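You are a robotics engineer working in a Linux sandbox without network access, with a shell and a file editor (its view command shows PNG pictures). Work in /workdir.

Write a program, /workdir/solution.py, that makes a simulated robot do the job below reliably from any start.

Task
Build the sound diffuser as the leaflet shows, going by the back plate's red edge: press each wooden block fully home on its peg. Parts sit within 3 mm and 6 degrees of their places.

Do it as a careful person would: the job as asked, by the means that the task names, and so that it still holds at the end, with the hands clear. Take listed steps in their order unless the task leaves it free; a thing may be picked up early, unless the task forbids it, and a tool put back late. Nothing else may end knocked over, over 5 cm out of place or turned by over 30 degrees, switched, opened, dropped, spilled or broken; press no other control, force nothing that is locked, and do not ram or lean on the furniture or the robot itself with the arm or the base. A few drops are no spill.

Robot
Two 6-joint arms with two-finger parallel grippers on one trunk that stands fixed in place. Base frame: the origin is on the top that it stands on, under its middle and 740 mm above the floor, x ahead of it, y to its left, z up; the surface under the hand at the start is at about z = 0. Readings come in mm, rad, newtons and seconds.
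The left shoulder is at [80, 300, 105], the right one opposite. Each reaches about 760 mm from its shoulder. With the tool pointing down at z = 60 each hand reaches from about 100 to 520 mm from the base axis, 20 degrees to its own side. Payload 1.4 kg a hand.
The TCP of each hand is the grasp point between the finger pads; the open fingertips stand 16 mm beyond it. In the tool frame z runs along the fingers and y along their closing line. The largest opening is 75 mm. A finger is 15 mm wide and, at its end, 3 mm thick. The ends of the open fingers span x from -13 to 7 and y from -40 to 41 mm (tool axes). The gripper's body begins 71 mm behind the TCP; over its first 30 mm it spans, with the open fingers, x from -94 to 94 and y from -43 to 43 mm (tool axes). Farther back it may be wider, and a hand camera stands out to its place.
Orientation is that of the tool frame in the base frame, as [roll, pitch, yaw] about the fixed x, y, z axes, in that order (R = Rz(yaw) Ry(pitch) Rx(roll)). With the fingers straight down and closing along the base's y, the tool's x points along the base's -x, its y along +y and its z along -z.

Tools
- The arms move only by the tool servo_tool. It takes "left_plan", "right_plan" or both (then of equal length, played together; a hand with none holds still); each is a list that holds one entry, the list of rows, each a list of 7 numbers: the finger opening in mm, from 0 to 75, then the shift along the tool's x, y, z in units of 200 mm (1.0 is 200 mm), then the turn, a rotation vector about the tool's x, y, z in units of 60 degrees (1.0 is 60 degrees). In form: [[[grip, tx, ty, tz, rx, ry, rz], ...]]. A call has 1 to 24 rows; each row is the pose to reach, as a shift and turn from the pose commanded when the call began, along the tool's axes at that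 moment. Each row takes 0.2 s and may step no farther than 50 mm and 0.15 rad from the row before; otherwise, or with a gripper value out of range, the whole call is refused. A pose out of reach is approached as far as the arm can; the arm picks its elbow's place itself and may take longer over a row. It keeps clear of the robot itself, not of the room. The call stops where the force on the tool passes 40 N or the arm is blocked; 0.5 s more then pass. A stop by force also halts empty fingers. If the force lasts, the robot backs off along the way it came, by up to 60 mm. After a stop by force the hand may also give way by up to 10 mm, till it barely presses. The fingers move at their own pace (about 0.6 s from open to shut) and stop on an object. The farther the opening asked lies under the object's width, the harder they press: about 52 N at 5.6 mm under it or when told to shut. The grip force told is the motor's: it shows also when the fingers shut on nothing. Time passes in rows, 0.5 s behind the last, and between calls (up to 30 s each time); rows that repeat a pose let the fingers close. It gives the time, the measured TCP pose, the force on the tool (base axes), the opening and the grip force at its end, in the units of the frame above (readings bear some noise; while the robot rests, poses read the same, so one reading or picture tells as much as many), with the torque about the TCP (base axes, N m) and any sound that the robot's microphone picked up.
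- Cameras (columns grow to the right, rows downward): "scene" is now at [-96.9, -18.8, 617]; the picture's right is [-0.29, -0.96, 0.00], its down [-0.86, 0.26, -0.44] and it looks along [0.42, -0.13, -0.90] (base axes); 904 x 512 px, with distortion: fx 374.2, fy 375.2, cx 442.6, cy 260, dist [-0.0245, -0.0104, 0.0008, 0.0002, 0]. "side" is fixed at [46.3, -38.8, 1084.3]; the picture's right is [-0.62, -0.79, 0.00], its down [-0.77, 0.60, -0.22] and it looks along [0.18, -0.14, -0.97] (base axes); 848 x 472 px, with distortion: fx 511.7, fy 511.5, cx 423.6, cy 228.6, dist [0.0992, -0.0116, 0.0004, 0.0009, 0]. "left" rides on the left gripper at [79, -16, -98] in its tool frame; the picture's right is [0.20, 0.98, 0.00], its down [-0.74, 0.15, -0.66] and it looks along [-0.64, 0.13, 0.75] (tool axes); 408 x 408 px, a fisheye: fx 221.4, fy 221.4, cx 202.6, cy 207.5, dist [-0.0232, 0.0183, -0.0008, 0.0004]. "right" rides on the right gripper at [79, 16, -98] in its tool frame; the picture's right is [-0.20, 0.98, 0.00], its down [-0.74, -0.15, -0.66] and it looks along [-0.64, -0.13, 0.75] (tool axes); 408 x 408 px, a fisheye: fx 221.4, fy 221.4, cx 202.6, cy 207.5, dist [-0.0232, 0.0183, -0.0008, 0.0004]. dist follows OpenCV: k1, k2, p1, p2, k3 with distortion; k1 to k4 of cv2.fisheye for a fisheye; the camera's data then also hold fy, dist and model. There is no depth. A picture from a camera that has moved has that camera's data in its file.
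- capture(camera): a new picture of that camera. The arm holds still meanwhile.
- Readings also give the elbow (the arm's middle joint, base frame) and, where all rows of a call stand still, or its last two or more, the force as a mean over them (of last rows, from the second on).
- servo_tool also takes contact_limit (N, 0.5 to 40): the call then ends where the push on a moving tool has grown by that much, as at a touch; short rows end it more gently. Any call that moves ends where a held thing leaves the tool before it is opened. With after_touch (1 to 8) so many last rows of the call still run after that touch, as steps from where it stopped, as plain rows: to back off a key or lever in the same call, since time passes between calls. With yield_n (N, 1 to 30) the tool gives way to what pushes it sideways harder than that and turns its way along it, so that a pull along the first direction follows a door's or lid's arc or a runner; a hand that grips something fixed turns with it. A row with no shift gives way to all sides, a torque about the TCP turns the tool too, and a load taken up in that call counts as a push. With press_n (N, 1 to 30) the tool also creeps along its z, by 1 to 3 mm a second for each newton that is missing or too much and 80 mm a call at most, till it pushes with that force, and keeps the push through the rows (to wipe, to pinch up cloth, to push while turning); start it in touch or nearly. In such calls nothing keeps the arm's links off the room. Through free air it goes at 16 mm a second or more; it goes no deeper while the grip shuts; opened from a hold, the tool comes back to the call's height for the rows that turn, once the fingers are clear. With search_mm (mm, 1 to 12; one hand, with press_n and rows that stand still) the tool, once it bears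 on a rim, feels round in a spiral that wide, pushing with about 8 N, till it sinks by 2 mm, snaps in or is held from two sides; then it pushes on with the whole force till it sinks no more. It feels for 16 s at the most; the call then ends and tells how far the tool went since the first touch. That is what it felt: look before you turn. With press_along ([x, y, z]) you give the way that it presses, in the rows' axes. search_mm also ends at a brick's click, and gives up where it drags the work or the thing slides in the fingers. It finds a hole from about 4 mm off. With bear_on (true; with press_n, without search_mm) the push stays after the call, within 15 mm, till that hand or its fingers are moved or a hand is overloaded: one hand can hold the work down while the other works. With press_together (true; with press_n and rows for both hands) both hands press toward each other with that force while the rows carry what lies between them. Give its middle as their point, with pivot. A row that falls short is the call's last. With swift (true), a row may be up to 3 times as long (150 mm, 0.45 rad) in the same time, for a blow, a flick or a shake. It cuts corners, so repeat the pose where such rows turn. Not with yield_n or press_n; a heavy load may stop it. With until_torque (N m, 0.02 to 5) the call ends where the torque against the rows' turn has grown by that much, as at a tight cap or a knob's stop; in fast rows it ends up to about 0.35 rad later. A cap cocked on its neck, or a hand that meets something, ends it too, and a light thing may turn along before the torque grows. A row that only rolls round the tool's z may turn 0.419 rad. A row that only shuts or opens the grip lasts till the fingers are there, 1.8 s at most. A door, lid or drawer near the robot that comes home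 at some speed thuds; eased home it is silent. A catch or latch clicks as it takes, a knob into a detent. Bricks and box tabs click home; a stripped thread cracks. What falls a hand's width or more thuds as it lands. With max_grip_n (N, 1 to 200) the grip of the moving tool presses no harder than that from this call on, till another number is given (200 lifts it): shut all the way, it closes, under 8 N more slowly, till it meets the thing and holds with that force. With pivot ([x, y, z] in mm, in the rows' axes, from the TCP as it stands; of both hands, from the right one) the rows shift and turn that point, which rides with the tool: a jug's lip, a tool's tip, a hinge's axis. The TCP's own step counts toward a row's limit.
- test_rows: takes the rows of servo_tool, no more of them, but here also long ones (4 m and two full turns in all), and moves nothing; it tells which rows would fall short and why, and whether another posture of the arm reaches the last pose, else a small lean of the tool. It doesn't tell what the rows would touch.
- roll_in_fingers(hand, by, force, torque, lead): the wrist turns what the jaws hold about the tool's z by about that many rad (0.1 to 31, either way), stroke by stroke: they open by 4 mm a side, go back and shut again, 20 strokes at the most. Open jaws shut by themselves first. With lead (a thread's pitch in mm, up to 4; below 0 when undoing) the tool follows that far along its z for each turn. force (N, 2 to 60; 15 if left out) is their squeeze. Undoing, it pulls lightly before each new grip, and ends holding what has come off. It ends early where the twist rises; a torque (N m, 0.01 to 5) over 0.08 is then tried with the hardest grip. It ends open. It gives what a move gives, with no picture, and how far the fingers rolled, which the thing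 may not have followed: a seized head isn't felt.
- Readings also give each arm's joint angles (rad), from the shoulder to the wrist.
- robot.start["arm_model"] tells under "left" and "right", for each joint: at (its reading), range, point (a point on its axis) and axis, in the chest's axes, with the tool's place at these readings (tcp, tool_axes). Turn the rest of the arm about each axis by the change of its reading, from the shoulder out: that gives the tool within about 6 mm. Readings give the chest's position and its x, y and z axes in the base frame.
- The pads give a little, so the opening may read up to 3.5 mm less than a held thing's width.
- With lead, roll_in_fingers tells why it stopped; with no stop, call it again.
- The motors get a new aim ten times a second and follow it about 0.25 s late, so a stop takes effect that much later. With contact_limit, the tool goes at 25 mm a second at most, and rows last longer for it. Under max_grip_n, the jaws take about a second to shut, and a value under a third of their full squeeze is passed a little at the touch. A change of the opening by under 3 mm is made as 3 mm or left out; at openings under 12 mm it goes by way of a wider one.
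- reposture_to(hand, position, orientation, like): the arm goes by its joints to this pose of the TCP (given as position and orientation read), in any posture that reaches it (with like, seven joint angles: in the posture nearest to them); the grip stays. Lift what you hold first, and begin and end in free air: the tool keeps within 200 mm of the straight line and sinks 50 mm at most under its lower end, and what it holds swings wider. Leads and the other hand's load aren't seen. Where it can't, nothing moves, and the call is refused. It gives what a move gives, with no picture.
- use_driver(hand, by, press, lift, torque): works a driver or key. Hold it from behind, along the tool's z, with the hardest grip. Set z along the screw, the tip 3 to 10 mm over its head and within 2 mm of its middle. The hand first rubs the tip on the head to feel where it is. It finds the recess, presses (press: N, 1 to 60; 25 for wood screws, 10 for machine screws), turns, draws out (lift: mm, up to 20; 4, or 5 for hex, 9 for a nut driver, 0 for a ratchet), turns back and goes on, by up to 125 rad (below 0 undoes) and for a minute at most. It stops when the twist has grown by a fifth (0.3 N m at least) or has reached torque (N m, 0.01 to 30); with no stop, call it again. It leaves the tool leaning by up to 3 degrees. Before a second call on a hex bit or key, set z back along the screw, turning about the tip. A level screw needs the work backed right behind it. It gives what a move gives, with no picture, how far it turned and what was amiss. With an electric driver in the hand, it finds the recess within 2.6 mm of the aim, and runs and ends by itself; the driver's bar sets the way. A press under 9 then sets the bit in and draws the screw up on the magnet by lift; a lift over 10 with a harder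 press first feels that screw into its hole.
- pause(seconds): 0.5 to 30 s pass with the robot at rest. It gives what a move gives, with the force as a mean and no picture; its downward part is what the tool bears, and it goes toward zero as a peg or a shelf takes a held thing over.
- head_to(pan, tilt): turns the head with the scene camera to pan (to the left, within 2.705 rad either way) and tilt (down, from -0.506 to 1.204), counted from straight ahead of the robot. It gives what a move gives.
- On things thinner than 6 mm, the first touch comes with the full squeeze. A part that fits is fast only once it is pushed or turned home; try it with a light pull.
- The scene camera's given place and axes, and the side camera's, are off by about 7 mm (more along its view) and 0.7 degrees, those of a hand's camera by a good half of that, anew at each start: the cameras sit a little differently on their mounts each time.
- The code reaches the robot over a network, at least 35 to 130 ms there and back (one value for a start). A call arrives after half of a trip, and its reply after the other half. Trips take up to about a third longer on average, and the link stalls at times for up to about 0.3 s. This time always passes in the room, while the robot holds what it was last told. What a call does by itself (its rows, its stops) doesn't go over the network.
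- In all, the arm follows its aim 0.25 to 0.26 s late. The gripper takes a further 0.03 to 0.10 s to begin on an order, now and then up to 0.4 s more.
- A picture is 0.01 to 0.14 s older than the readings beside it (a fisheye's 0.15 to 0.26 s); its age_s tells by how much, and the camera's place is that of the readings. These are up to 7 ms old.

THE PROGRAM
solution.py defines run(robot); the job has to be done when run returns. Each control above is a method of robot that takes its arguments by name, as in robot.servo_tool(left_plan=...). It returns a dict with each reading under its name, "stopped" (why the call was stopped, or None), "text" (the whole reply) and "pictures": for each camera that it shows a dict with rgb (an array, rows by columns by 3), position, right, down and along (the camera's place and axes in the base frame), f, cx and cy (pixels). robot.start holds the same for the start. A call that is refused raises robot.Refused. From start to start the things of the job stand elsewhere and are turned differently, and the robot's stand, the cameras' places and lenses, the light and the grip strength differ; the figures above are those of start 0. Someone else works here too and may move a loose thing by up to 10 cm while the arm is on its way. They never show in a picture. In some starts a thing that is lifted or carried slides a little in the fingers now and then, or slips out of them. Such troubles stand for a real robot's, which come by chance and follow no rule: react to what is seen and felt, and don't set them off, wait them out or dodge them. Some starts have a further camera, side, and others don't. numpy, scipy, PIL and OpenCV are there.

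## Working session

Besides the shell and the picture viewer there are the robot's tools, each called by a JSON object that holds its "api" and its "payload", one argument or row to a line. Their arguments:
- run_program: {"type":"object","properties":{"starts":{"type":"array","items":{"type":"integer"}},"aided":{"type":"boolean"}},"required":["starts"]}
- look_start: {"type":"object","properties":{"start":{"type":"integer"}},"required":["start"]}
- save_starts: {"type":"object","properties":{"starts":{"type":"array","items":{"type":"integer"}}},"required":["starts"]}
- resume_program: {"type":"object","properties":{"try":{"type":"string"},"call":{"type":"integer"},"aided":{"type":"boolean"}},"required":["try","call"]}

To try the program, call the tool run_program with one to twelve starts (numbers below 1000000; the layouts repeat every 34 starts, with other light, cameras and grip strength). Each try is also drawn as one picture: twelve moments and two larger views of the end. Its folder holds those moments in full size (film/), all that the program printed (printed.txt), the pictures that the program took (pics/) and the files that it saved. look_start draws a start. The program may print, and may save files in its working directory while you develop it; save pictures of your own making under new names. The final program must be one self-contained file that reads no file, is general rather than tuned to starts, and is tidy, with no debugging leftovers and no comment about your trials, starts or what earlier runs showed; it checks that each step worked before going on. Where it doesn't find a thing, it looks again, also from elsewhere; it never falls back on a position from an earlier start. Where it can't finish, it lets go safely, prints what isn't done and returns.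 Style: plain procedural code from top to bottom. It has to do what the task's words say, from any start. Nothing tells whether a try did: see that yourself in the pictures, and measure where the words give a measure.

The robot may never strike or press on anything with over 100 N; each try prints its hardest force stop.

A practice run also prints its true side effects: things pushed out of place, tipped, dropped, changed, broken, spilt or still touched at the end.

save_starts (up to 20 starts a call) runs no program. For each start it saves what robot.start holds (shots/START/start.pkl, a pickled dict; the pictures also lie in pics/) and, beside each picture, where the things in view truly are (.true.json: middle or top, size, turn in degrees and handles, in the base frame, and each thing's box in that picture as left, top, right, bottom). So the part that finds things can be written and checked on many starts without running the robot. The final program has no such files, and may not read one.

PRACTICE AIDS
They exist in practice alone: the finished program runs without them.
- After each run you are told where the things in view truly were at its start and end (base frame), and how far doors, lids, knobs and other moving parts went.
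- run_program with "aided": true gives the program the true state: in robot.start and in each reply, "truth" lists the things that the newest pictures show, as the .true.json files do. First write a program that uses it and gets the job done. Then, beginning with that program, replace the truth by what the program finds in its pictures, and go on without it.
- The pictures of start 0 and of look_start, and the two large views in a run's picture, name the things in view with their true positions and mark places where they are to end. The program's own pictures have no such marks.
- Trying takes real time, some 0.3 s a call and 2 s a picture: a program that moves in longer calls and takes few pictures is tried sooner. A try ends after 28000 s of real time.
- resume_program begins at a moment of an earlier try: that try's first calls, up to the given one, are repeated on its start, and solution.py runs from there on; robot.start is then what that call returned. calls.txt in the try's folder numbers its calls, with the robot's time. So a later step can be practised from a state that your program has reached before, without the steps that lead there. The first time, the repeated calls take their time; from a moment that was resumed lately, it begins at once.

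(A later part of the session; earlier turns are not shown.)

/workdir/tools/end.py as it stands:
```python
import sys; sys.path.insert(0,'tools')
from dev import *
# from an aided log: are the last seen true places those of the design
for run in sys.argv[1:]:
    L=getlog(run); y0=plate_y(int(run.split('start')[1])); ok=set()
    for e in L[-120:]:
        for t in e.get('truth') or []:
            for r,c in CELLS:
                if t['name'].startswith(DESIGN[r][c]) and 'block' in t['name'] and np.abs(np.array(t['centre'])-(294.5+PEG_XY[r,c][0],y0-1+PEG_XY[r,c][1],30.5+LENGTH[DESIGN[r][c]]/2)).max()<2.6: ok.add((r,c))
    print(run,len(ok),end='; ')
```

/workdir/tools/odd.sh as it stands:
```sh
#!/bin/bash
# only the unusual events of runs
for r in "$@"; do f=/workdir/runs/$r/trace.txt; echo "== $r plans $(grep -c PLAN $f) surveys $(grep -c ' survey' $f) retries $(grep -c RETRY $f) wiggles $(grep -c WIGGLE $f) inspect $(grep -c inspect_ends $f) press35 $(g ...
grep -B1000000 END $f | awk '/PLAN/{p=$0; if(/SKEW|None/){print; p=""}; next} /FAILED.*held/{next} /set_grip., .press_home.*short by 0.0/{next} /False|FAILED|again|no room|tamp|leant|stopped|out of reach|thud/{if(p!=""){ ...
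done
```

{"api": "run_program", "payload": {
  "starts": [73,74,75,76,77,78,79,80,81,82],
  "aided": true
}}

```text
start 73: the program ran to its end; ended at 883 s after 638 calls; force stops 0; side effects: none; picture: runs/024_start73/film.png
truly, at the start (base frame, mm): orange diffuser block middle [396.0, -442.0, 37.0], turned 14.0 degrees; brown diffuser block middle [269.0, 8.0, 62.0], turned -87.0 degrees; beige diffuser block middle [269.0, -329.0, 25.0], turned -88.0 degrees; teal diffuser block middle [197.0, 7.0, 50.0], turned -86.0 degrees; teal diffuser block middle [279.0, 139.0, 33.0], turned 163.0 degrees; beige diffuser block middle [167.0, -303.0, 25.0], turned 72.0 degrees; brown diffuser block middle [270.0, -407.0, 62.0], turned -94.0 degrees; orange diffuser block middle [194.0, 74.0, 37.0], turned 1.0 degrees; brown diffuser block middle [278.0, -469.0, 33.0], turned -179.0 degrees; orange diffuser block middle [193.0, -487.0, 37.0], turned -89.0 degrees; beige diffuser block middle [345.0, 9.0, 25.0], turned -91.0 degrees; beige diffuser block middle [421.0, -328.0, 25.0], turned -54.0 degrees; teal diffuser block middle [418.0, 85.0, 33.0], turned -56.0 degrees; brown diffuser block middle [195.0, 169.0, 62.0], turned -88.0 degrees; teal diffuser block middle [193.0, -409.0, 50.0], turned -91.0 degrees; orange t-shirt middle [306.0, -685.0, 36.0], its own corners (two of the hem, then the upper outer ends) [[310.0, -764.0, 5.0], [302.0, -692.0, 5.0], [404.0, -636.0, 5.0], [229.0, -740.0, 5.0]], the middle of its top edge [329.0, -601.0, 9.0], 20% lying open
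truly, at the end (base frame, mm): orange diffuser block middle [272.0, -227.0, 55.0], turned 90.0 degrees; brown diffuser block middle [362.0, -183.0, 80.0], turned -180.0 degrees; beige diffuser block middle [317.0, -227.0, 43.0], turned 90.0 degrees; teal diffuser block middle [363.0, -138.0, 68.0], turned -90.0 degrees; teal diffuser block middle [227.0, -227.0, 68.0], turned 90.0 degrees; beige diffuser block middle [273.0, -137.0, 43.0], turned -180.0 degrees; brown diffuser block middle [318.0, -92.0, 80.0], turned -91.0 degrees; orange diffuser block middle [317.0, -182.0, 55.0], turned 0.0 degrees; brown diffuser block middle [228.0, -137.0, 80.0], turned 90.0 degrees; orange diffuser block middle [228.0, -92.0, 55.0], turned 1.0 degrees; beige diffuser block middle [227.0, -182.0, 43.0], turned 0.0 degrees; beige diffuser block middle [363.0, -93.0, 43.0], turned -90.0 degrees; teal diffuser block middle [273.0, -92.0, 68.0], turned 0.0 degrees; brown diffuser block middle [272.0, -182.0, 80.0], turned 180.0 degrees; teal diffuser block middle [362.0, -228.0, 68.0], turned -91.0 degrees; orange t-shirt middle [306.0, -685.0, 36.0], its own corners (two of the hem, then the upper outer ends) [[310.0, -764.0, 5.0], [302.0, -692.0, 5.0], [404.0, -636.0, 5.0], [229.0, -740.0, 5.0]], the middle of its top edge [329.0, -601.0, 9.0], 20% lying open

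start 74: the program ran to its end; ended at 1134 s after 796 calls; force stops 0; side effects: none; picture: runs/024_start74/film.png
truly, at the start (base frame, mm): orange diffuser block middle [404.0, -450.0, 37.0], turned -7.0 degrees; brown diffuser block middle [264.0, 18.0, 33.0], turned 149.0 degrees; beige diffuser block middle [263.0, -312.0, 25.0], turned 57.0 degrees; teal diffuser block middle [199.0, -8.0, 33.0], turned -36.0 degrees; teal diffuser block middle [271.0, 88.0, 50.0], turned -92.0 degrees; beige diffuser block middle [197.0, -327.0, 25.0], turned -92.0 degrees; brown diffuser block middle [328.0, -392.0, 33.0], turned -45.0 degrees; orange diffuser block middle [199.0, 65.0, 37.0], turned -90.0 degrees; brown diffuser block middle [271.0, -489.0, 62.0], turned -89.0 degrees; orange diffuser block middle [193.0, -487.0, 37.0], turned -89.0 degrees; beige diffuser block middle [425.0, 23.0, 25.0], turned -109.0 degrees; beige diffuser block middle [426.0, -347.0, 25.0], turned -86.0 degrees; teal diffuser block middle [345.0, 112.0, 33.0], turned -40.0 degrees; brown diffuser block middle [195.0, 169.0, 62.0], turned -88.0 degrees; teal diffuser block middle [179.0, -401.0, 33.0], turned 177.0 degrees; diffuser back plate middle [306.0, -160.0, 27.0], turned -90.0 degrees
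truly, at the end (base frame, mm): orange diffuser block middle [317.0, -183.0, 55.0], turned 90.0 degrees; brown diffuser block middle [272.0, -183.0, 80.0], turned 90.0 degrees; beige diffuser block middle [317.0, -228.0, 43.0], turned 90.0 degrees; teal diffuser block middle [272.0, -93.0, 68.0], turned 1.0 degrees; teal diffuser block middle [362.0, -138.0, 68.0], turned -180.0 degrees; beige diffuser block middle [227.0, -183.0, 43.0], turned -90.0 degrees; brown diffuser block middle [227.0, -138.0, 80.0], turned -180.0 degrees; orange diffuser block middle [227.0, -93.0, 55.0], turned 180.0 degrees; brown diffuser block middle [362.0, -183.0, 80.0], turned 0.0 degrees; orange diffuser block middle [272.0, -228.0, 55.0], turned -89.0 degrees; beige diffuser block middle [272.0, -138.0, 43.0], turned -179.0 degrees; beige diffuser block middle [362.0, -93.0, 43.0], turned -89.0 degrees; teal diffuser block middle [362.0, -228.0, 68.0], turned -180.0 degrees; brown diffuser block middle [317.0, -93.0, 80.0], turned 180.0 degrees; teal diffuser block middle [227.0, -228.0, 68.0], turned -179.0 degrees; orange t-shirt middle [306.0, -685.0, 36.0], its own corners (two of the hem, then the upper outer ends) [[310.0, -764.0, 5.0], [302.0, -692.0, 5.0], [404.0, -636.0, 5.0], [229.0, -740.0, 5.0]], the middle of its top edge [329.0, -601.0, 9.0], 20% lying open

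start 75: the program ran to its end; ended at 987 s after 739 calls; force stops 0; side effects: none; picture: runs/024_start75/film.png
truly, at the start (base frame, mm): orange diffuser block middle [345.0, -409.0, 37.0], turned -93.0 degrees; brown diffuser block middle [289.0, -14.0, 33.0], turned -34.0 degrees; beige diffuser block middle [269.0, -329.0, 25.0], turned -88.0 degrees; teal diffuser block middle [145.0, -2.0, 30.0], turned -180.0 degrees; teal diffuser block middle [314.0, 138.0, 33.0], turned 162.0 degrees; beige diffuser block middle [173.0, -312.0, 25.0], turned 65.0 degrees; brown diffuser block middle [270.0, -407.0, 62.0], turned -94.0 degrees; orange diffuser block middle [195.0, 89.0, 37.0], turned -89.0 degrees; brown diffuser block middle [325.0, -481.0, 33.0], turned 95.0 degrees; orange diffuser block middle [241.0, -484.0, 37.0], turned 136.0 degrees; beige diffuser block middle [404.0, -23.0, 25.0], turned 8.0 degrees; beige diffuser block middle [370.0, -323.0, 25.0], turned 94.0 degrees; teal diffuser block middle [395.0, 150.0, 33.0], turned 136.0 degrees; brown diffuser block middle [195.0, 169.0, 62.0], turned -88.0 degrees; teal diffuser block middle [162.0, -381.0, 33.0], turned -144.0 degrees; orange t-shirt middle [306.0, -685.0, 36.0], its own corners (two of the hem, then the upper outer ends) [[310.0, -764.0, 5.0], [302.0, -692.0, 5.0], [404.0, -636.0, 5.0], [229.0, -740.0, 5.0]], the middle of its top edge [329.0, -601.0, 9.0], 20% lying open
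truly, at the end (base frame, mm): orange diffuser block middle [228.0, -93.0, 55.0], turned 0.0 degrees; brown diffuser block middle [228.0, -138.0, 80.0], turned 89.0 degrees; beige diffuser block middle [273.0, -138.0, 43.0], turned 1.0 degrees; teal diffuser block middle [363.0, -138.0, 68.0], turned 90.0 degrees; teal diffuser block middle [273.0, -93.0, 68.0], turned 1.0 degrees; beige diffuser block middle [228.0, -183.0, 43.0], turned -90.0 degrees; brown diffuser block middle [363.0, -183.0, 80.0], turned -89.0 degrees; orange diffuser block middle [318.0, -183.0, 55.0], turned -90.0 degrees; brown diffuser block middle [273.0, -183.0, 80.0], turned 90.0 degrees; orange diffuser block middle [273.0, -228.0, 55.0], turned -90.0 degrees; beige diffuser block middle [318.0, -228.0, 43.0], turned -90.0 degrees; beige diffuser block middle [363.0, -93.0, 43.0], turned 91.0 degrees; teal diffuser block middle [363.0, -228.0, 68.0], turned 179.0 degrees; brown diffuser block middle [318.0, -93.0, 80.0], turned 180.0 degrees; teal diffuser block middle [228.0, -228.0, 68.0], turned 1.0 degrees; orange t-shirt middle [306.0, -685.0, 36.0], its own corners (two of the hem, then the upper outer ends) [[310.0, -764.0, 5.0], [302.0, -692.0, 5.0], [404.0, -636.0, 5.0], [229.0, -740.0, 5.0]], the middle of its top edge [329.0, -601.0, 9.0], 20% lying open

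start 76: the program ran to its end; ended at 830 s after 631 calls; force stops 0; side effects: none; picture: runs/024_start76/film.png
truly, at the start (base frame, mm): orange diffuser block middle [409.0, -446.0, 37.0], turned -35.0 degrees; brown diffuser block middle [280.0, 11.0, 33.0], turned 67.0 degrees; beige diffuser block middle [269.0, -329.0, 25.0], turned -88.0 degrees; teal diffuser block middle [148.0, -27.0, 31.0], turned -180.0 degrees; teal diffuser block middle [271.0, 88.0, 50.0], turned -92.0 degrees; beige diffuser block middle [162.0, -298.0, 25.0], turned -8.0 degrees; brown diffuser block middle [270.0, -407.0, 62.0], turned -94.0 degrees; orange diffuser block middle [195.0, 89.0, 37.0], turned -89.0 degrees; brown diffuser block middle [313.0, -485.0, 33.0], turned 142.0 degrees; orange diffuser block middle [193.0, -487.0, 37.0], turned -89.0 degrees; beige diffuser block middle [345.0, 9.0, 25.0], turned -91.0 degrees; beige diffuser block middle [364.0, -334.0, 25.0], turned -105.0 degrees; teal diffuser block middle [430.0, 52.0, 33.0], turned 14.0 degrees; brown diffuser block middle [195.0, 169.0, 62.0], turned -88.0 degrees; teal diffuser block middle [193.0, -409.0, 50.0], turned -91.0 degrees; orange t-shirt middle [306.0, -685.0, 36.0], its own corners (two of the hem, then the upper outer ends) [[310.0, -764.0, 5.0], [302.0, -692.0, 5.0], [404.0, -636.0, 5.0], [229.0, -740.0, 5.0]], the middle of its top edge [329.0, -601.0, 9.0], 20% lying open
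truly, at the end (base frame, mm): orange diffuser block middle [317.0, -183.0, 55.0], turned 90.0 degrees; brown diffuser block middle [272.0, -183.0, 80.0], turned 0.0 degrees; beige diffuser block middle [272.0, -138.0, 43.0], turned 0.0 degrees; teal diffuser block middle [227.0, -228.0, 68.0], turned 0.0 degrees; teal diffuser block middle [362.0, -138.0, 68.0], turned 180.0 degrees; beige diffuser block middle [227.0, -183.0, 43.0], turned 91.0 degrees; brown diffuser block middle [362.0, -183.0, 80.0], turned -90.0 degrees; orange diffuser block middle [272.0, -228.0, 55.0], turned -180.0 degrees; brown diffuser block middle [227.0, -138.0, 80.0], turned 91.0 degrees; orange diffuser block middle [227.0, -93.0, 55.0], turned 90.0 degrees; beige diffuser block middle [317.0, -228.0, 43.0], turned -89.0 degrees; beige diffuser block middle [362.0, -93.0, 43.0], turned -89.0 degrees; teal diffuser block middle [272.0, -93.0, 68.0], turned 0.0 degrees; brown diffuser block middle [317.0, -93.0, 80.0], turned 180.0 degrees; teal diffuser block middle [362.0, -228.0, 68.0], turned -90.0 degrees; orange t-shirt middle [306.0, -685.0, 36.0], its own corners (two of the hem, then the upper outer ends) [[310.0, -764.0, 5.0], [302.0, -692.0, 5.0], [404.0, -636.0, 5.0], [229.0, -740.0, 5.0]], the middle of its top edge [329.0, -601.0, 9.0], 20% lying open

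start 77: the program ran to its end; ended at 832 s after 623 calls; force stops 0; side effects: none; picture: runs/024_start77/film.png
truly, at the start (base frame, mm): orange diffuser block middle [361.0, -390.0, 37.0], turned 81.0 degrees; brown diffuser block middle [269.0, 8.0, 62.0], turned -87.0 degrees; beige diffuser block middle [269.0, -329.0, 25.0], turned -88.0 degrees; teal diffuser block middle [151.0, 21.0, 31.0], turned 180.0 degrees; teal diffuser block middle [271.0, 88.0, 50.0], turned -92.0 degrees; beige diffuser block middle [197.0, -327.0, 25.0], turned -92.0 degrees; brown diffuser block middle [270.0, -407.0, 62.0], turned -94.0 degrees; orange diffuser block middle [195.0, 89.0, 37.0], turned -89.0 degrees; brown diffuser block middle [271.0, -489.0, 62.0], turned -89.0 degrees; orange diffuser block middle [193.0, -487.0, 37.0], turned -89.0 degrees; beige diffuser block middle [373.0, 20.0, 25.0], turned 26.0 degrees; beige diffuser block middle [345.0, -329.0, 25.0], turned -91.0 degrees; teal diffuser block middle [342.0, 134.0, 33.0], turned 125.0 degrees; brown diffuser block middle [137.0, 177.0, 29.0], turned 180.0 degrees; teal diffuser block middle [193.0, -409.0, 50.0], turned -91.0 degrees; diffuser leaflet middle [561.0, -220.0, 133.0], turned -85.0 degrees
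truly, at the end (base frame, mm): orange diffuser block middle [318.0, -183.0, 55.0], turned -180.0 degrees; brown diffuser block middle [363.0, -183.0, 80.0], turned -179.0 degrees; beige diffuser block middle [273.0, -138.0, 43.0], turned -90.0 degrees; teal diffuser block middle [228.0, -228.0, 68.0], turned 0.0 degrees; teal diffuser block middle [363.0, -138.0, 68.0], turned 180.0 degrees; beige diffuser block middle [228.0, -183.0, 43.0], turned 0.0 degrees; brown diffuser block middle [273.0, -183.0, 80.0], turned -90.0 degrees; orange diffuser block middle [273.0, -228.0, 55.0], turned -90.0 degrees; brown diffuser block middle [318.0, -93.0, 80.0], turned 0.0 degrees; orange diffuser block middle [228.0, -93.0, 55.0], turned 1.0 degrees; beige diffuser block middle [318.0, -228.0, 43.0], turned -90.0 degrees; beige diffuser block middle [363.0, -93.0, 43.0], turned -180.0 degrees; teal diffuser block middle [273.0, -93.0, 68.0], turned 1.0 degrees; brown diffuser block middle [228.0, -138.0, 80.0], turned 91.0 degrees; teal diffuser block middle [363.0, -228.0, 68.0], turned -90.0 degrees; orange t-shirt middle [306.0, -685.0, 36.0], its own corners (two of the hem, then the upper outer ends) [[310.0, -764.0, 5.0], [302.0, -692.0, 5.0], [404.0, -636.0, 5.0], [229.0, -740.0, 5.0]], the middle of its top edge [329.0, -601.0, 9.0], 20% lying open

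start 78: the program ran to its end; ended at 941 s after 650 calls; force stops 0; side effects: none; picture: runs/024_start78/film.png
truly, at the start (base frame, mm): orange diffuser block middle [379.0, -469.0, 37.0], turned 176.0 degrees; brown diffuser block middle [269.0, 8.0, 62.0], turned -87.0 degrees; beige diffuser block middle [269.0, -329.0, 25.0], turned -88.0 degrees; teal diffuser block middle [172.0, 29.0, 33.0], turned -169.0 degrees; teal diffuser block middle [271.0, 88.0, 50.0], turned -92.0 degrees; beige diffuser block middle [197.0, -327.0, 25.0], turned -92.0 degrees; brown diffuser block middle [270.0, -407.0, 62.0], turned -94.0 degrees; orange diffuser block middle [173.0, 103.0, 37.0], turned 61.0 degrees; brown diffuser block middle [271.0, -489.0, 62.0], turned -89.0 degrees; orange diffuser block middle [193.0, -487.0, 37.0], turned -89.0 degrees; beige diffuser block middle [352.0, -10.0, 25.0], turned 124.0 degrees; beige diffuser block middle [439.0, -372.0, 22.0], turned -142.0 degrees; teal diffuser block middle [366.0, 128.0, 33.0], turned -171.0 degrees; brown diffuser block middle [195.0, 169.0, 62.0], turned -88.0 degrees; teal diffuser block middle [162.0, -417.0, 33.0], turned 177.0 degrees; orange t-shirt middle [306.0, -685.0, 36.0], its own corners (two of the hem, then the upper outer ends) [[310.0, -764.0, 5.0], [302.0, -692.0, 5.0], [404.0, -636.0, 5.0], [229.0, -740.0, 5.0]], the middle of its top edge [329.0, -601.0, 9.0], 20% lying open
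truly, at the end (base frame, mm): orange diffuser block middle [272.0, -228.0, 55.0], turned -90.0 degrees; brown diffuser block middle [362.0, -183.0, 80.0], turned 180.0 degrees; beige diffuser block middle [317.0, -228.0, 43.0], turned 90.0 degrees; teal diffuser block middle [272.0, -93.0, 68.0], turned 0.0 degrees; teal diffuser block middle [362.0, -138.0, 68.0], turned 180.0 degrees; beige diffuser block middle [227.0, -183.0, 43.0], turned 180.0 degrees; brown diffuser block middle [272.0, -183.0, 80.0], turned -90.0 degrees; orange diffuser block middle [317.0, -183.0, 55.0], turned 90.0 degrees; brown diffuser block middle [227.0, -138.0, 80.0], turned 0.0 degrees; orange diffuser block middle [227.0, -93.0, 55.0], turned 0.0 degrees; beige diffuser block middle [362.0, -93.0, 43.0], turned 90.0 degrees; beige diffuser block middle [272.0, -138.0, 43.0], turned -179.0 degrees; teal diffuser block middle [362.0, -228.0, 68.0], turned -1.0 degrees; brown diffuser block middle [317.0, -93.0, 80.0], turned 180.0 degrees; teal diffuser block middle [227.0, -228.0, 68.0], turned 0.0 degrees; orange t-shirt middle [306.0, -685.0, 36.0], its own corners (two of the hem, then the upper outer ends) [[310.0, -764.0, 5.0], [302.0, -692.0, 5.0], [404.0, -636.0, 5.0], [229.0, -740.0, 5.0]], the middle of its top edge [329.0, -601.0, 9.0], 20% lying open

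start 79: the program ran to its end; ended at 1203 s after 855 calls; force stops 0; side effects: none; picture: runs/024_start79/film.png
truly, at the start (base frame, mm): orange diffuser block middle [370.0, -307.0, 37.0], turned 132.0 degrees; brown diffuser block middle [269.0, 108.0, 62.0], turned -87.0 degrees; beige diffuser block middle [269.0, -229.0, 25.0], turned -88.0 degrees; teal diffuser block middle [171.0, 74.0, 33.0], turned -180.0 degrees; teal diffuser block middle [240.0, 197.0, 33.0], turned -12.0 degrees; beige diffuser block middle [154.0, -240.0, 23.0], turned 49.0 degrees; brown diffuser block middle [256.0, -298.0, 33.0], turned 150.0 degrees; orange diffuser block middle [161.0, 171.0, 37.0], turned 179.0 degrees; brown diffuser block middle [262.0, -380.0, 33.0], turned -62.0 degrees; orange diffuser block middle [193.0, -387.0, 37.0], turned -89.0 degrees; beige diffuser block middle [428.0, 88.0, 25.0], turned 163.0 degrees; beige diffuser block middle [345.0, -208.0, 25.0], turned 178.0 degrees; teal diffuser block middle [385.0, 172.0, 33.0], turned 169.0 degrees; brown diffuser block middle [178.0, 257.0, 33.0], turned 109.0 degrees; teal diffuser block middle [150.0, -320.0, 31.0], turned -180.0 degrees; diffuser back plate middle [306.0, -60.0, 27.0], turned -90.0 degrees
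truly, at the end (base frame, mm): orange diffuser block middle [317.0, -83.0, 55.0], turned -180.0 degrees; brown diffuser block middle [362.0, -83.0, 80.0], turned 0.0 degrees; beige diffuser block middle [317.0, -128.0, 43.0], turned -179.0 degrees; teal diffuser block middle [272.0, 7.0, 68.0], turned 89.0 degrees; teal diffuser block middle [362.0, -128.0, 68.0], turned -180.0 degrees; beige diffuser block middle [227.0, -83.0, 43.0], turned 0.0 degrees; brown diffuser block middle [317.0, 7.0, 80.0], turned -90.0 degrees; orange diffuser block middle [272.0, -128.0, 55.0], turned 91.0 degrees; brown diffuser block middle [272.0, -83.0, 80.0], turned 1.0 degrees; orange diffuser block middle [227.0, 7.0, 55.0], turned 90.0 degrees; beige diffuser block middle [272.0, -38.0, 43.0], turned -180.0 degrees; beige diffuser block middle [362.0, 7.0, 43.0], turned 90.0 degrees; teal diffuser block middle [362.0, -38.0, 68.0], turned 0.0 degrees; brown diffuser block middle [227.0, -38.0, 80.0], turned -180.0 degrees; teal diffuser block middle [227.0, -128.0, 68.0], turned -179.0 degrees; orange t-shirt middle [306.0, -585.0, 36.0], its own corners (two of the hem, then the upper outer ends) [[310.0, -664.0, 5.0], [302.0, -592.0, 5.0], [404.0, -536.0, 5.0], [229.0, -640.0, 5.0]], the middle of its top edge [329.0, -501.0, 9.0], 20% lying open

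start 80: the program ran to its end; ended at 917 s after 688 calls; force stops 0; side effects: none; picture: runs/024_start80/film.png
truly, at the start (base frame, mm): orange diffuser block middle [410.0, -441.0, 37.0], turned -128.0 degrees; brown diffuser block middle [284.0, 9.0, 33.0], turned 20.0 degrees; beige diffuser block middle [269.0, -329.0, 25.0], turned -88.0 degrees; teal diffuser block middle [112.0, 9.0, 21.0], turned -178.0 degrees; teal diffuser block middle [284.0, 116.0, 33.0], turned 58.0 degrees; beige diffuser block middle [197.0, -327.0, 25.0], turned -92.0 degrees; brown diffuser block middle [270.0, -407.0, 62.0], turned -94.0 degrees; orange diffuser block middle [194.0, 98.0, 37.0], turned -26.0 degrees; brown diffuser block middle [294.0, -479.0, 33.0], turned -40.0 degrees; orange diffuser block middle [193.0, -487.0, 37.0], turned -89.0 degrees; beige diffuser block middle [347.0, -22.0, 25.0], turned -92.0 degrees; beige diffuser block middle [368.0, -328.0, 25.0], turned 126.0 degrees; teal diffuser block middle [389.0, 75.0, 33.0], turned -134.0 degrees; brown diffuser block middle [195.0, 169.0, 62.0], turned -88.0 degrees; teal diffuser block middle [193.0, -409.0, 50.0], turned -91.0 degrees; orange t-shirt middle [306.0, -685.0, 36.0], its own corners (two of the hem, then the upper outer ends) [[310.0, -764.0, 5.0], [302.0, -692.0, 5.0], [404.0, -636.0, 5.0], [229.0, -740.0, 5.0]], the middle of its top edge [329.0, -601.0, 9.0], 20% lying open
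truly, at the end (base frame, mm): orange diffuser block middle [317.0, -183.0, 55.0], turned 0.0 degrees; brown diffuser block middle [272.0, -183.0, 80.0], turned 89.0 degrees; beige diffuser block middle [317.0, -228.0, 43.0], turned -89.0 degrees; teal diffuser block middle [227.0, -228.0, 68.0], turned 89.0 degrees; teal diffuser block middle [272.0, -93.0, 68.0], turned 90.0 degrees; beige diffuser block middle [227.0, -183.0, 43.0], turned 1.0 degrees; brown diffuser block middle [317.0, -93.0, 80.0], turned -90.0 degrees; orange diffuser block middle [272.0, -228.0, 55.0], turned -89.0 degrees; brown diffuser block middle [227.0, -138.0, 80.0], turned 180.0 degrees; orange diffuser block middle [227.0, -93.0, 55.0], turned 90.0 degrees; beige diffuser block middle [272.0, -138.0, 43.0], turned -179.0 degrees; beige diffuser block middle [362.0, -93.0, 43.0], turned -180.0 degrees; teal diffuser block middle [362.0, -228.0, 68.0], turned 90.0 degrees; brown diffuser block middle [362.0, -183.0, 80.0], turned -180.0 degrees; teal diffuser block middle [362.0, -138.0, 68.0], turned -90.0 degrees; orange t-shirt middle [306.0, -685.0, 36.0], its own corners (two of the hem, then the upper outer ends) [[310.0, -764.0, 5.0], [302.0, -692.0, 5.0], [404.0, -636.0, 5.0], [229.0, -740.0, 5.0]], the middle of its top edge [329.0, -601.0, 9.0], 20% lying open

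start 81: the program ran to its end; ended at 1072 s after 767 calls; force stops 0; side effects: none; picture: runs/024_start81/film.png
truly, at the start (base frame, mm): orange diffuser block middle [425.0, -461.0, 37.0], turned -29.0 degrees; brown diffuser block middle [269.0, 8.0, 62.0], turned -87.0 degrees; beige diffuser block middle [269.0, -329.0, 25.0], turned -88.0 degrees; teal diffuser block middle [197.0, 7.0, 50.0], turned -86.0 degrees; teal diffuser block middle [268.0, 136.0, 33.0], turned -21.0 degrees; beige diffuser block middle [197.0, -327.0, 25.0], turned -92.0 degrees; brown diffuser block middle [270.0, -407.0, 62.0], turned -94.0 degrees; orange diffuser block middle [161.0, 75.0, 37.0], turned 69.0 degrees; brown diffuser block middle [313.0, -483.0, 33.0], turned 131.0 degrees; orange diffuser block middle [193.0, -487.0, 37.0], turned -89.0 degrees; beige diffuser block middle [345.0, 9.0, 25.0], turned -91.0 degrees; beige diffuser block middle [367.0, -336.0, 25.0], turned 158.0 degrees; teal diffuser block middle [358.0, 123.0, 33.0], turned -42.0 degrees; brown diffuser block middle [139.0, 156.0, 30.0], turned 180.0 degrees; teal diffuser block middle [176.0, -397.0, 33.0], turned -176.0 degrees; diffuser back plate middle [306.0, -160.0, 27.0], turned -90.0 degrees
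truly, at the end (base frame, mm): orange diffuser block middle [318.0, -182.0, 55.0], turned 90.0 degrees; brown diffuser block middle [363.0, -182.0, 80.0], turned 179.0 degrees; beige diffuser block middle [318.0, -227.0, 43.0], turned 90.0 degrees; teal diffuser block middle [363.0, -137.0, 68.0], turned -91.0 degrees; teal diffuser block middle [273.0, -92.0, 68.0], turned 90.0 degrees; beige diffuser block middle [273.0, -137.0, 43.0], turned -180.0 degrees; brown diffuser block middle [318.0, -92.0, 80.0], turned -91.0 degrees; orange diffuser block middle [273.0, -227.0, 55.0], turned 0.0 degrees; brown diffuser block middle [273.0, -182.0, 80.0], turned 89.0 degrees; orange diffuser block middle [228.0, -92.0, 55.0], turned 90.0 degrees; beige diffuser block middle [228.0, -182.0, 43.0], turned -90.0 degrees; beige diffuser block middle [363.0, -92.0, 43.0], turned -180.0 degrees; teal diffuser block middle [363.0, -227.0, 68.0], turned 90.0 degrees; brown diffuser block middle [228.0, -137.0, 80.0], turned -90.0 degrees; teal diffuser block middle [228.0, -227.0, 68.0], turned 90.0 degrees; orange t-shirt middle [306.0, -685.0, 36.0], its own corners (two of the hem, then the upper outer ends) [[310.0, -764.0, 5.0], [302.0, -692.0, 5.0], [404.0, -636.0, 5.0], [229.0, -740.0, 5.0]], the middle of its top edge [329.0, -601.0, 9.0], 20% lying open

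start 82: the simulator could not run this start; take another
```

```bash
cd /workdir && cat tools/build.sh && tools/odd.sh $(ls runs | grep '^024_') 2>&1 | tail -60
```

```text
#!/bin/bash
cd /workdir; python3 - "$@" <<'P'
import glob,sys
parts=[open(f).read().strip('\n') for f in sorted(glob.glob('src/*.py'))+['exp/%s.py'%x for x in sys.argv[1:]]]
open('solution.py','w').write('\n\n\n'.join(parts)+'\n')
P
python3 -c "import solution" && wc -l solution.py
== 024_start73 plans 21 surveys 1 retries 1 wiggles 4 inspect 0 press35 0 [638 t883 r1373
== 024_start74 plans 29 surveys 3 retries 0 wiggles 3 inspect 3 press35 0 [796 t1134 r1628
[437] PLAN (3, 3) teal [330 131 33] z [ 0.5 -0.9 0 ] sock 6.8 right cost 1.4 lean 40 -> (([ 201., -450., 50]), ([0., 0., 1])) lean 50
[449] ! servo_tool ['follow', 'follow', 'travel', 'come_over'] stopped in row 1 (right hand): the held thing left the tool; the commanded pose is now the measured on
[450] travel r False [ 201 -442 212] off [ 146.2 537.4 -128.3 82.5 22.4 23.7]
[450] put_down False
[629] PLAN (2, 2) brown [199 69 62] z [0 0 1] sock 5.8 right cost 0.3 lean 30 -> (2, 2) lean 30
[642] ! servo_tool ['follow', 'travel', 'come_over', 'press_home'] stopped in row 1 (right hand): the held thing left the tool; the commanded pose is now the measure
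[643] travel r False [ 272 -173 241] off [-75.4 236.9 -91.1 -0.3 1.5 60.1]
[643] press_home False
== 024_start75 plans 28 surveys 1 retries 0 wiggles 4 inspect 1 press35 0 [739 t987 r1475
== 024_start76 plans 22 surveys 1 retries 2 wiggles 3 inspect 1 press35 0 [631 t830 r1251
[172] PLAN (2, 3) orange [186 91 37] z [-0 -0 1] sock 2.4 right cost 0.4 lean 20 -> (2, 3) lean 20
[177] again brown True [182 176 62] [ 0 -0 1] -> [186 172 63] [-0 -0 1] rating 0.24 sup 0.95
[201] PLAN (3, 0) orange [ 182 -493 34] z [0 1 0] sock 1.4 right cost 2.9 lean 30 -> (([ 381., -418., 33]), ([0., 1., 0])) lean 30
[207] again orange True [ 184 -493 34] [-0 1 0] -> [ 184 -485 37] [0 0 1] rating 0.46 sup 0.96
== 024_start77 plans 19 surveys 1 retries 4 wiggles 1 inspect 0 press35 0 [623 t832 r1258
== 024_start78 plans 21 surveys 2 retries 0 wiggles 6 inspect 1 press35 2 [650 t941 r1403
[255] PLAN (0, 3) teal [364 135 32] z [-1 -0.2 -0 ] sock 2.3 right cost 1.5 lean 40 -> (([ 387., -434., 50]), ([0., 0., 1])) lean 50
[265] pick_up False
[356] PLAN (2, 0) teal [379 171 50] z [0 0 1] sock 10.5 right cost 0.7 lean 40 -> (2, 0) lean 40
[404] bear_down False
[415] ! servo_tool ['press_with', 'bear_down', 'tamp', 'press_home'] None snap
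[420] tamp True
== 024_start79 plans 30 surveys 2 retries 0 wiggles 2 inspect 0 press35 0 [855 t1202 r1678
[449] PLAN (3, 3) teal [ 160 -325 30] z [ 0.3 -0.9 0.1] sock 2.3 right cost 6.7 SKEW [ 0 -10 0 0] lean 30 -> (([211., 146., 50]), ([0., 0., 1])) lean 60
[451] PLAN (3, 3) teal [ 160 -325 30] z [ 0.3 -0.9 0.1] sock 2.3 right cost 7.0 SKEW [ 0 0 10 8] lean 20 -> (([ 401., -364., 33]), ([0., 1., 0])) lean 0
[593] PLAN (1, 0) brown [271 96 62] z [0 0 1] sock 17.2 left cost 0.9 lean 40 -> (1, 0) lean 40
[606] ! servo_tool ['follow', 'glide', 'rise', 'go_up'] stopped in row 2 (left hand): the held thing left the tool; the commanded pose is now the measured one None
[607] glide False off [-5 2 2.2 0.3 0.6 -0.2] push [0 0 0 0 0 0] F [-0 0 0]
[607] pick_up False
== 024_start80 plans 24 surveys 2 retries 0 wiggles 3 inspect 1 press35 1 [688 t917 r1328
[42] PLAN (1, 3) beige [ 273 -329 24] z [0 0 1] sock 4.9 right cost 0.5 lean 11 -> (1, 3) lean 10
[49] again beige True [ 273 -329 24] [0 0 1] -> [ 357 -356 24] [-0 -0 1] rating 0.80 sup 0.97
[599] PLAN (3, 1) brown [355 109 62] z [0 0 1] sock 26.3 right cost 0.6 lean 40 -> (3, 1) lean 40
[612] pick_up False
[626] PLAN (3, 1) brown [350 103 62] z [0 0 1] sock 2.3 left cost 1.3 lean 40 -> (3, 1) lean 40
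[682] ! servo_tool ['press_with', 'bear_down', 'press_home', 'carry_out'] stopped in row 8 (left hand): the arm was blocked; the commanded pose is now the measured o
[683] press 30 False F [-1 0 4]
== 024_start81 plans 28 surveys 3 retries 0 wiggles 0 inspect 3 press35 1 [767 t1072 r1521
[520] PLAN (1, 0) brown [ 269 -405 62] z [-0 0 1] sock 9.8 right cost 0.5 lean 30 -> (1, 0) lean 30
[529] ! servo_tool ['follow', 'glide', 'rise', 'go_up'] stopped in row 4 (right hand): the held thing left the tool; the commanded pose is now the measured one None
[530] glide False off [-2.1 -1.3 -1.5 0.4 0.8 -0.7] push [0 0 0 0 0 0] F [0 0 0]
[530] pick_up False
[682] PLAN (3, 1) brown [ 289 -402 62] z [0 0 1] sock 7.3 right cost 0.7 lean 40 -> (3, 1) lean 40
[694] pick_up False
[706] PLAN (3, 1) brown [ 286 -402 63] z [0 0 1] sock 3.0 right cost 0.6 lean 40 -> (3, 1) lean 40
[749] bear_down False
[760] ! servo_tool ['press_with', 'bear_down', 'tamp', 'press_home'] None snap
[765] tamp True
```

```bash
cd /workdir && OMP_NUM_THREADS=1 python3 tools/end.py $(ls runs | grep '^024_') 2>&1 | tail -30; diff -r src src_v7 && echo same
```

```text
024_start73 15; 024_start74 15; 024_start75 15; 024_start76 15; 024_start77 15; 024_start78 15; 024_start79 15; 024_start80 15; 024_start81 15; same
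```

```bash
cd /workdir && tools/build.sh && grep -n -i -E "truth|open\(|pickle|trace|debug|spy|import " solution.py | head -30; cp solution.py solution_final_v7.py; md5sum solution.py
```

```text
2013 solution.py
6:import functools
8:import cv2
9:import numpy as np
10:from scipy.spatial.transform import Rotation
f28fa09beccc01c4ca6673b778716dfb  solution.py
```

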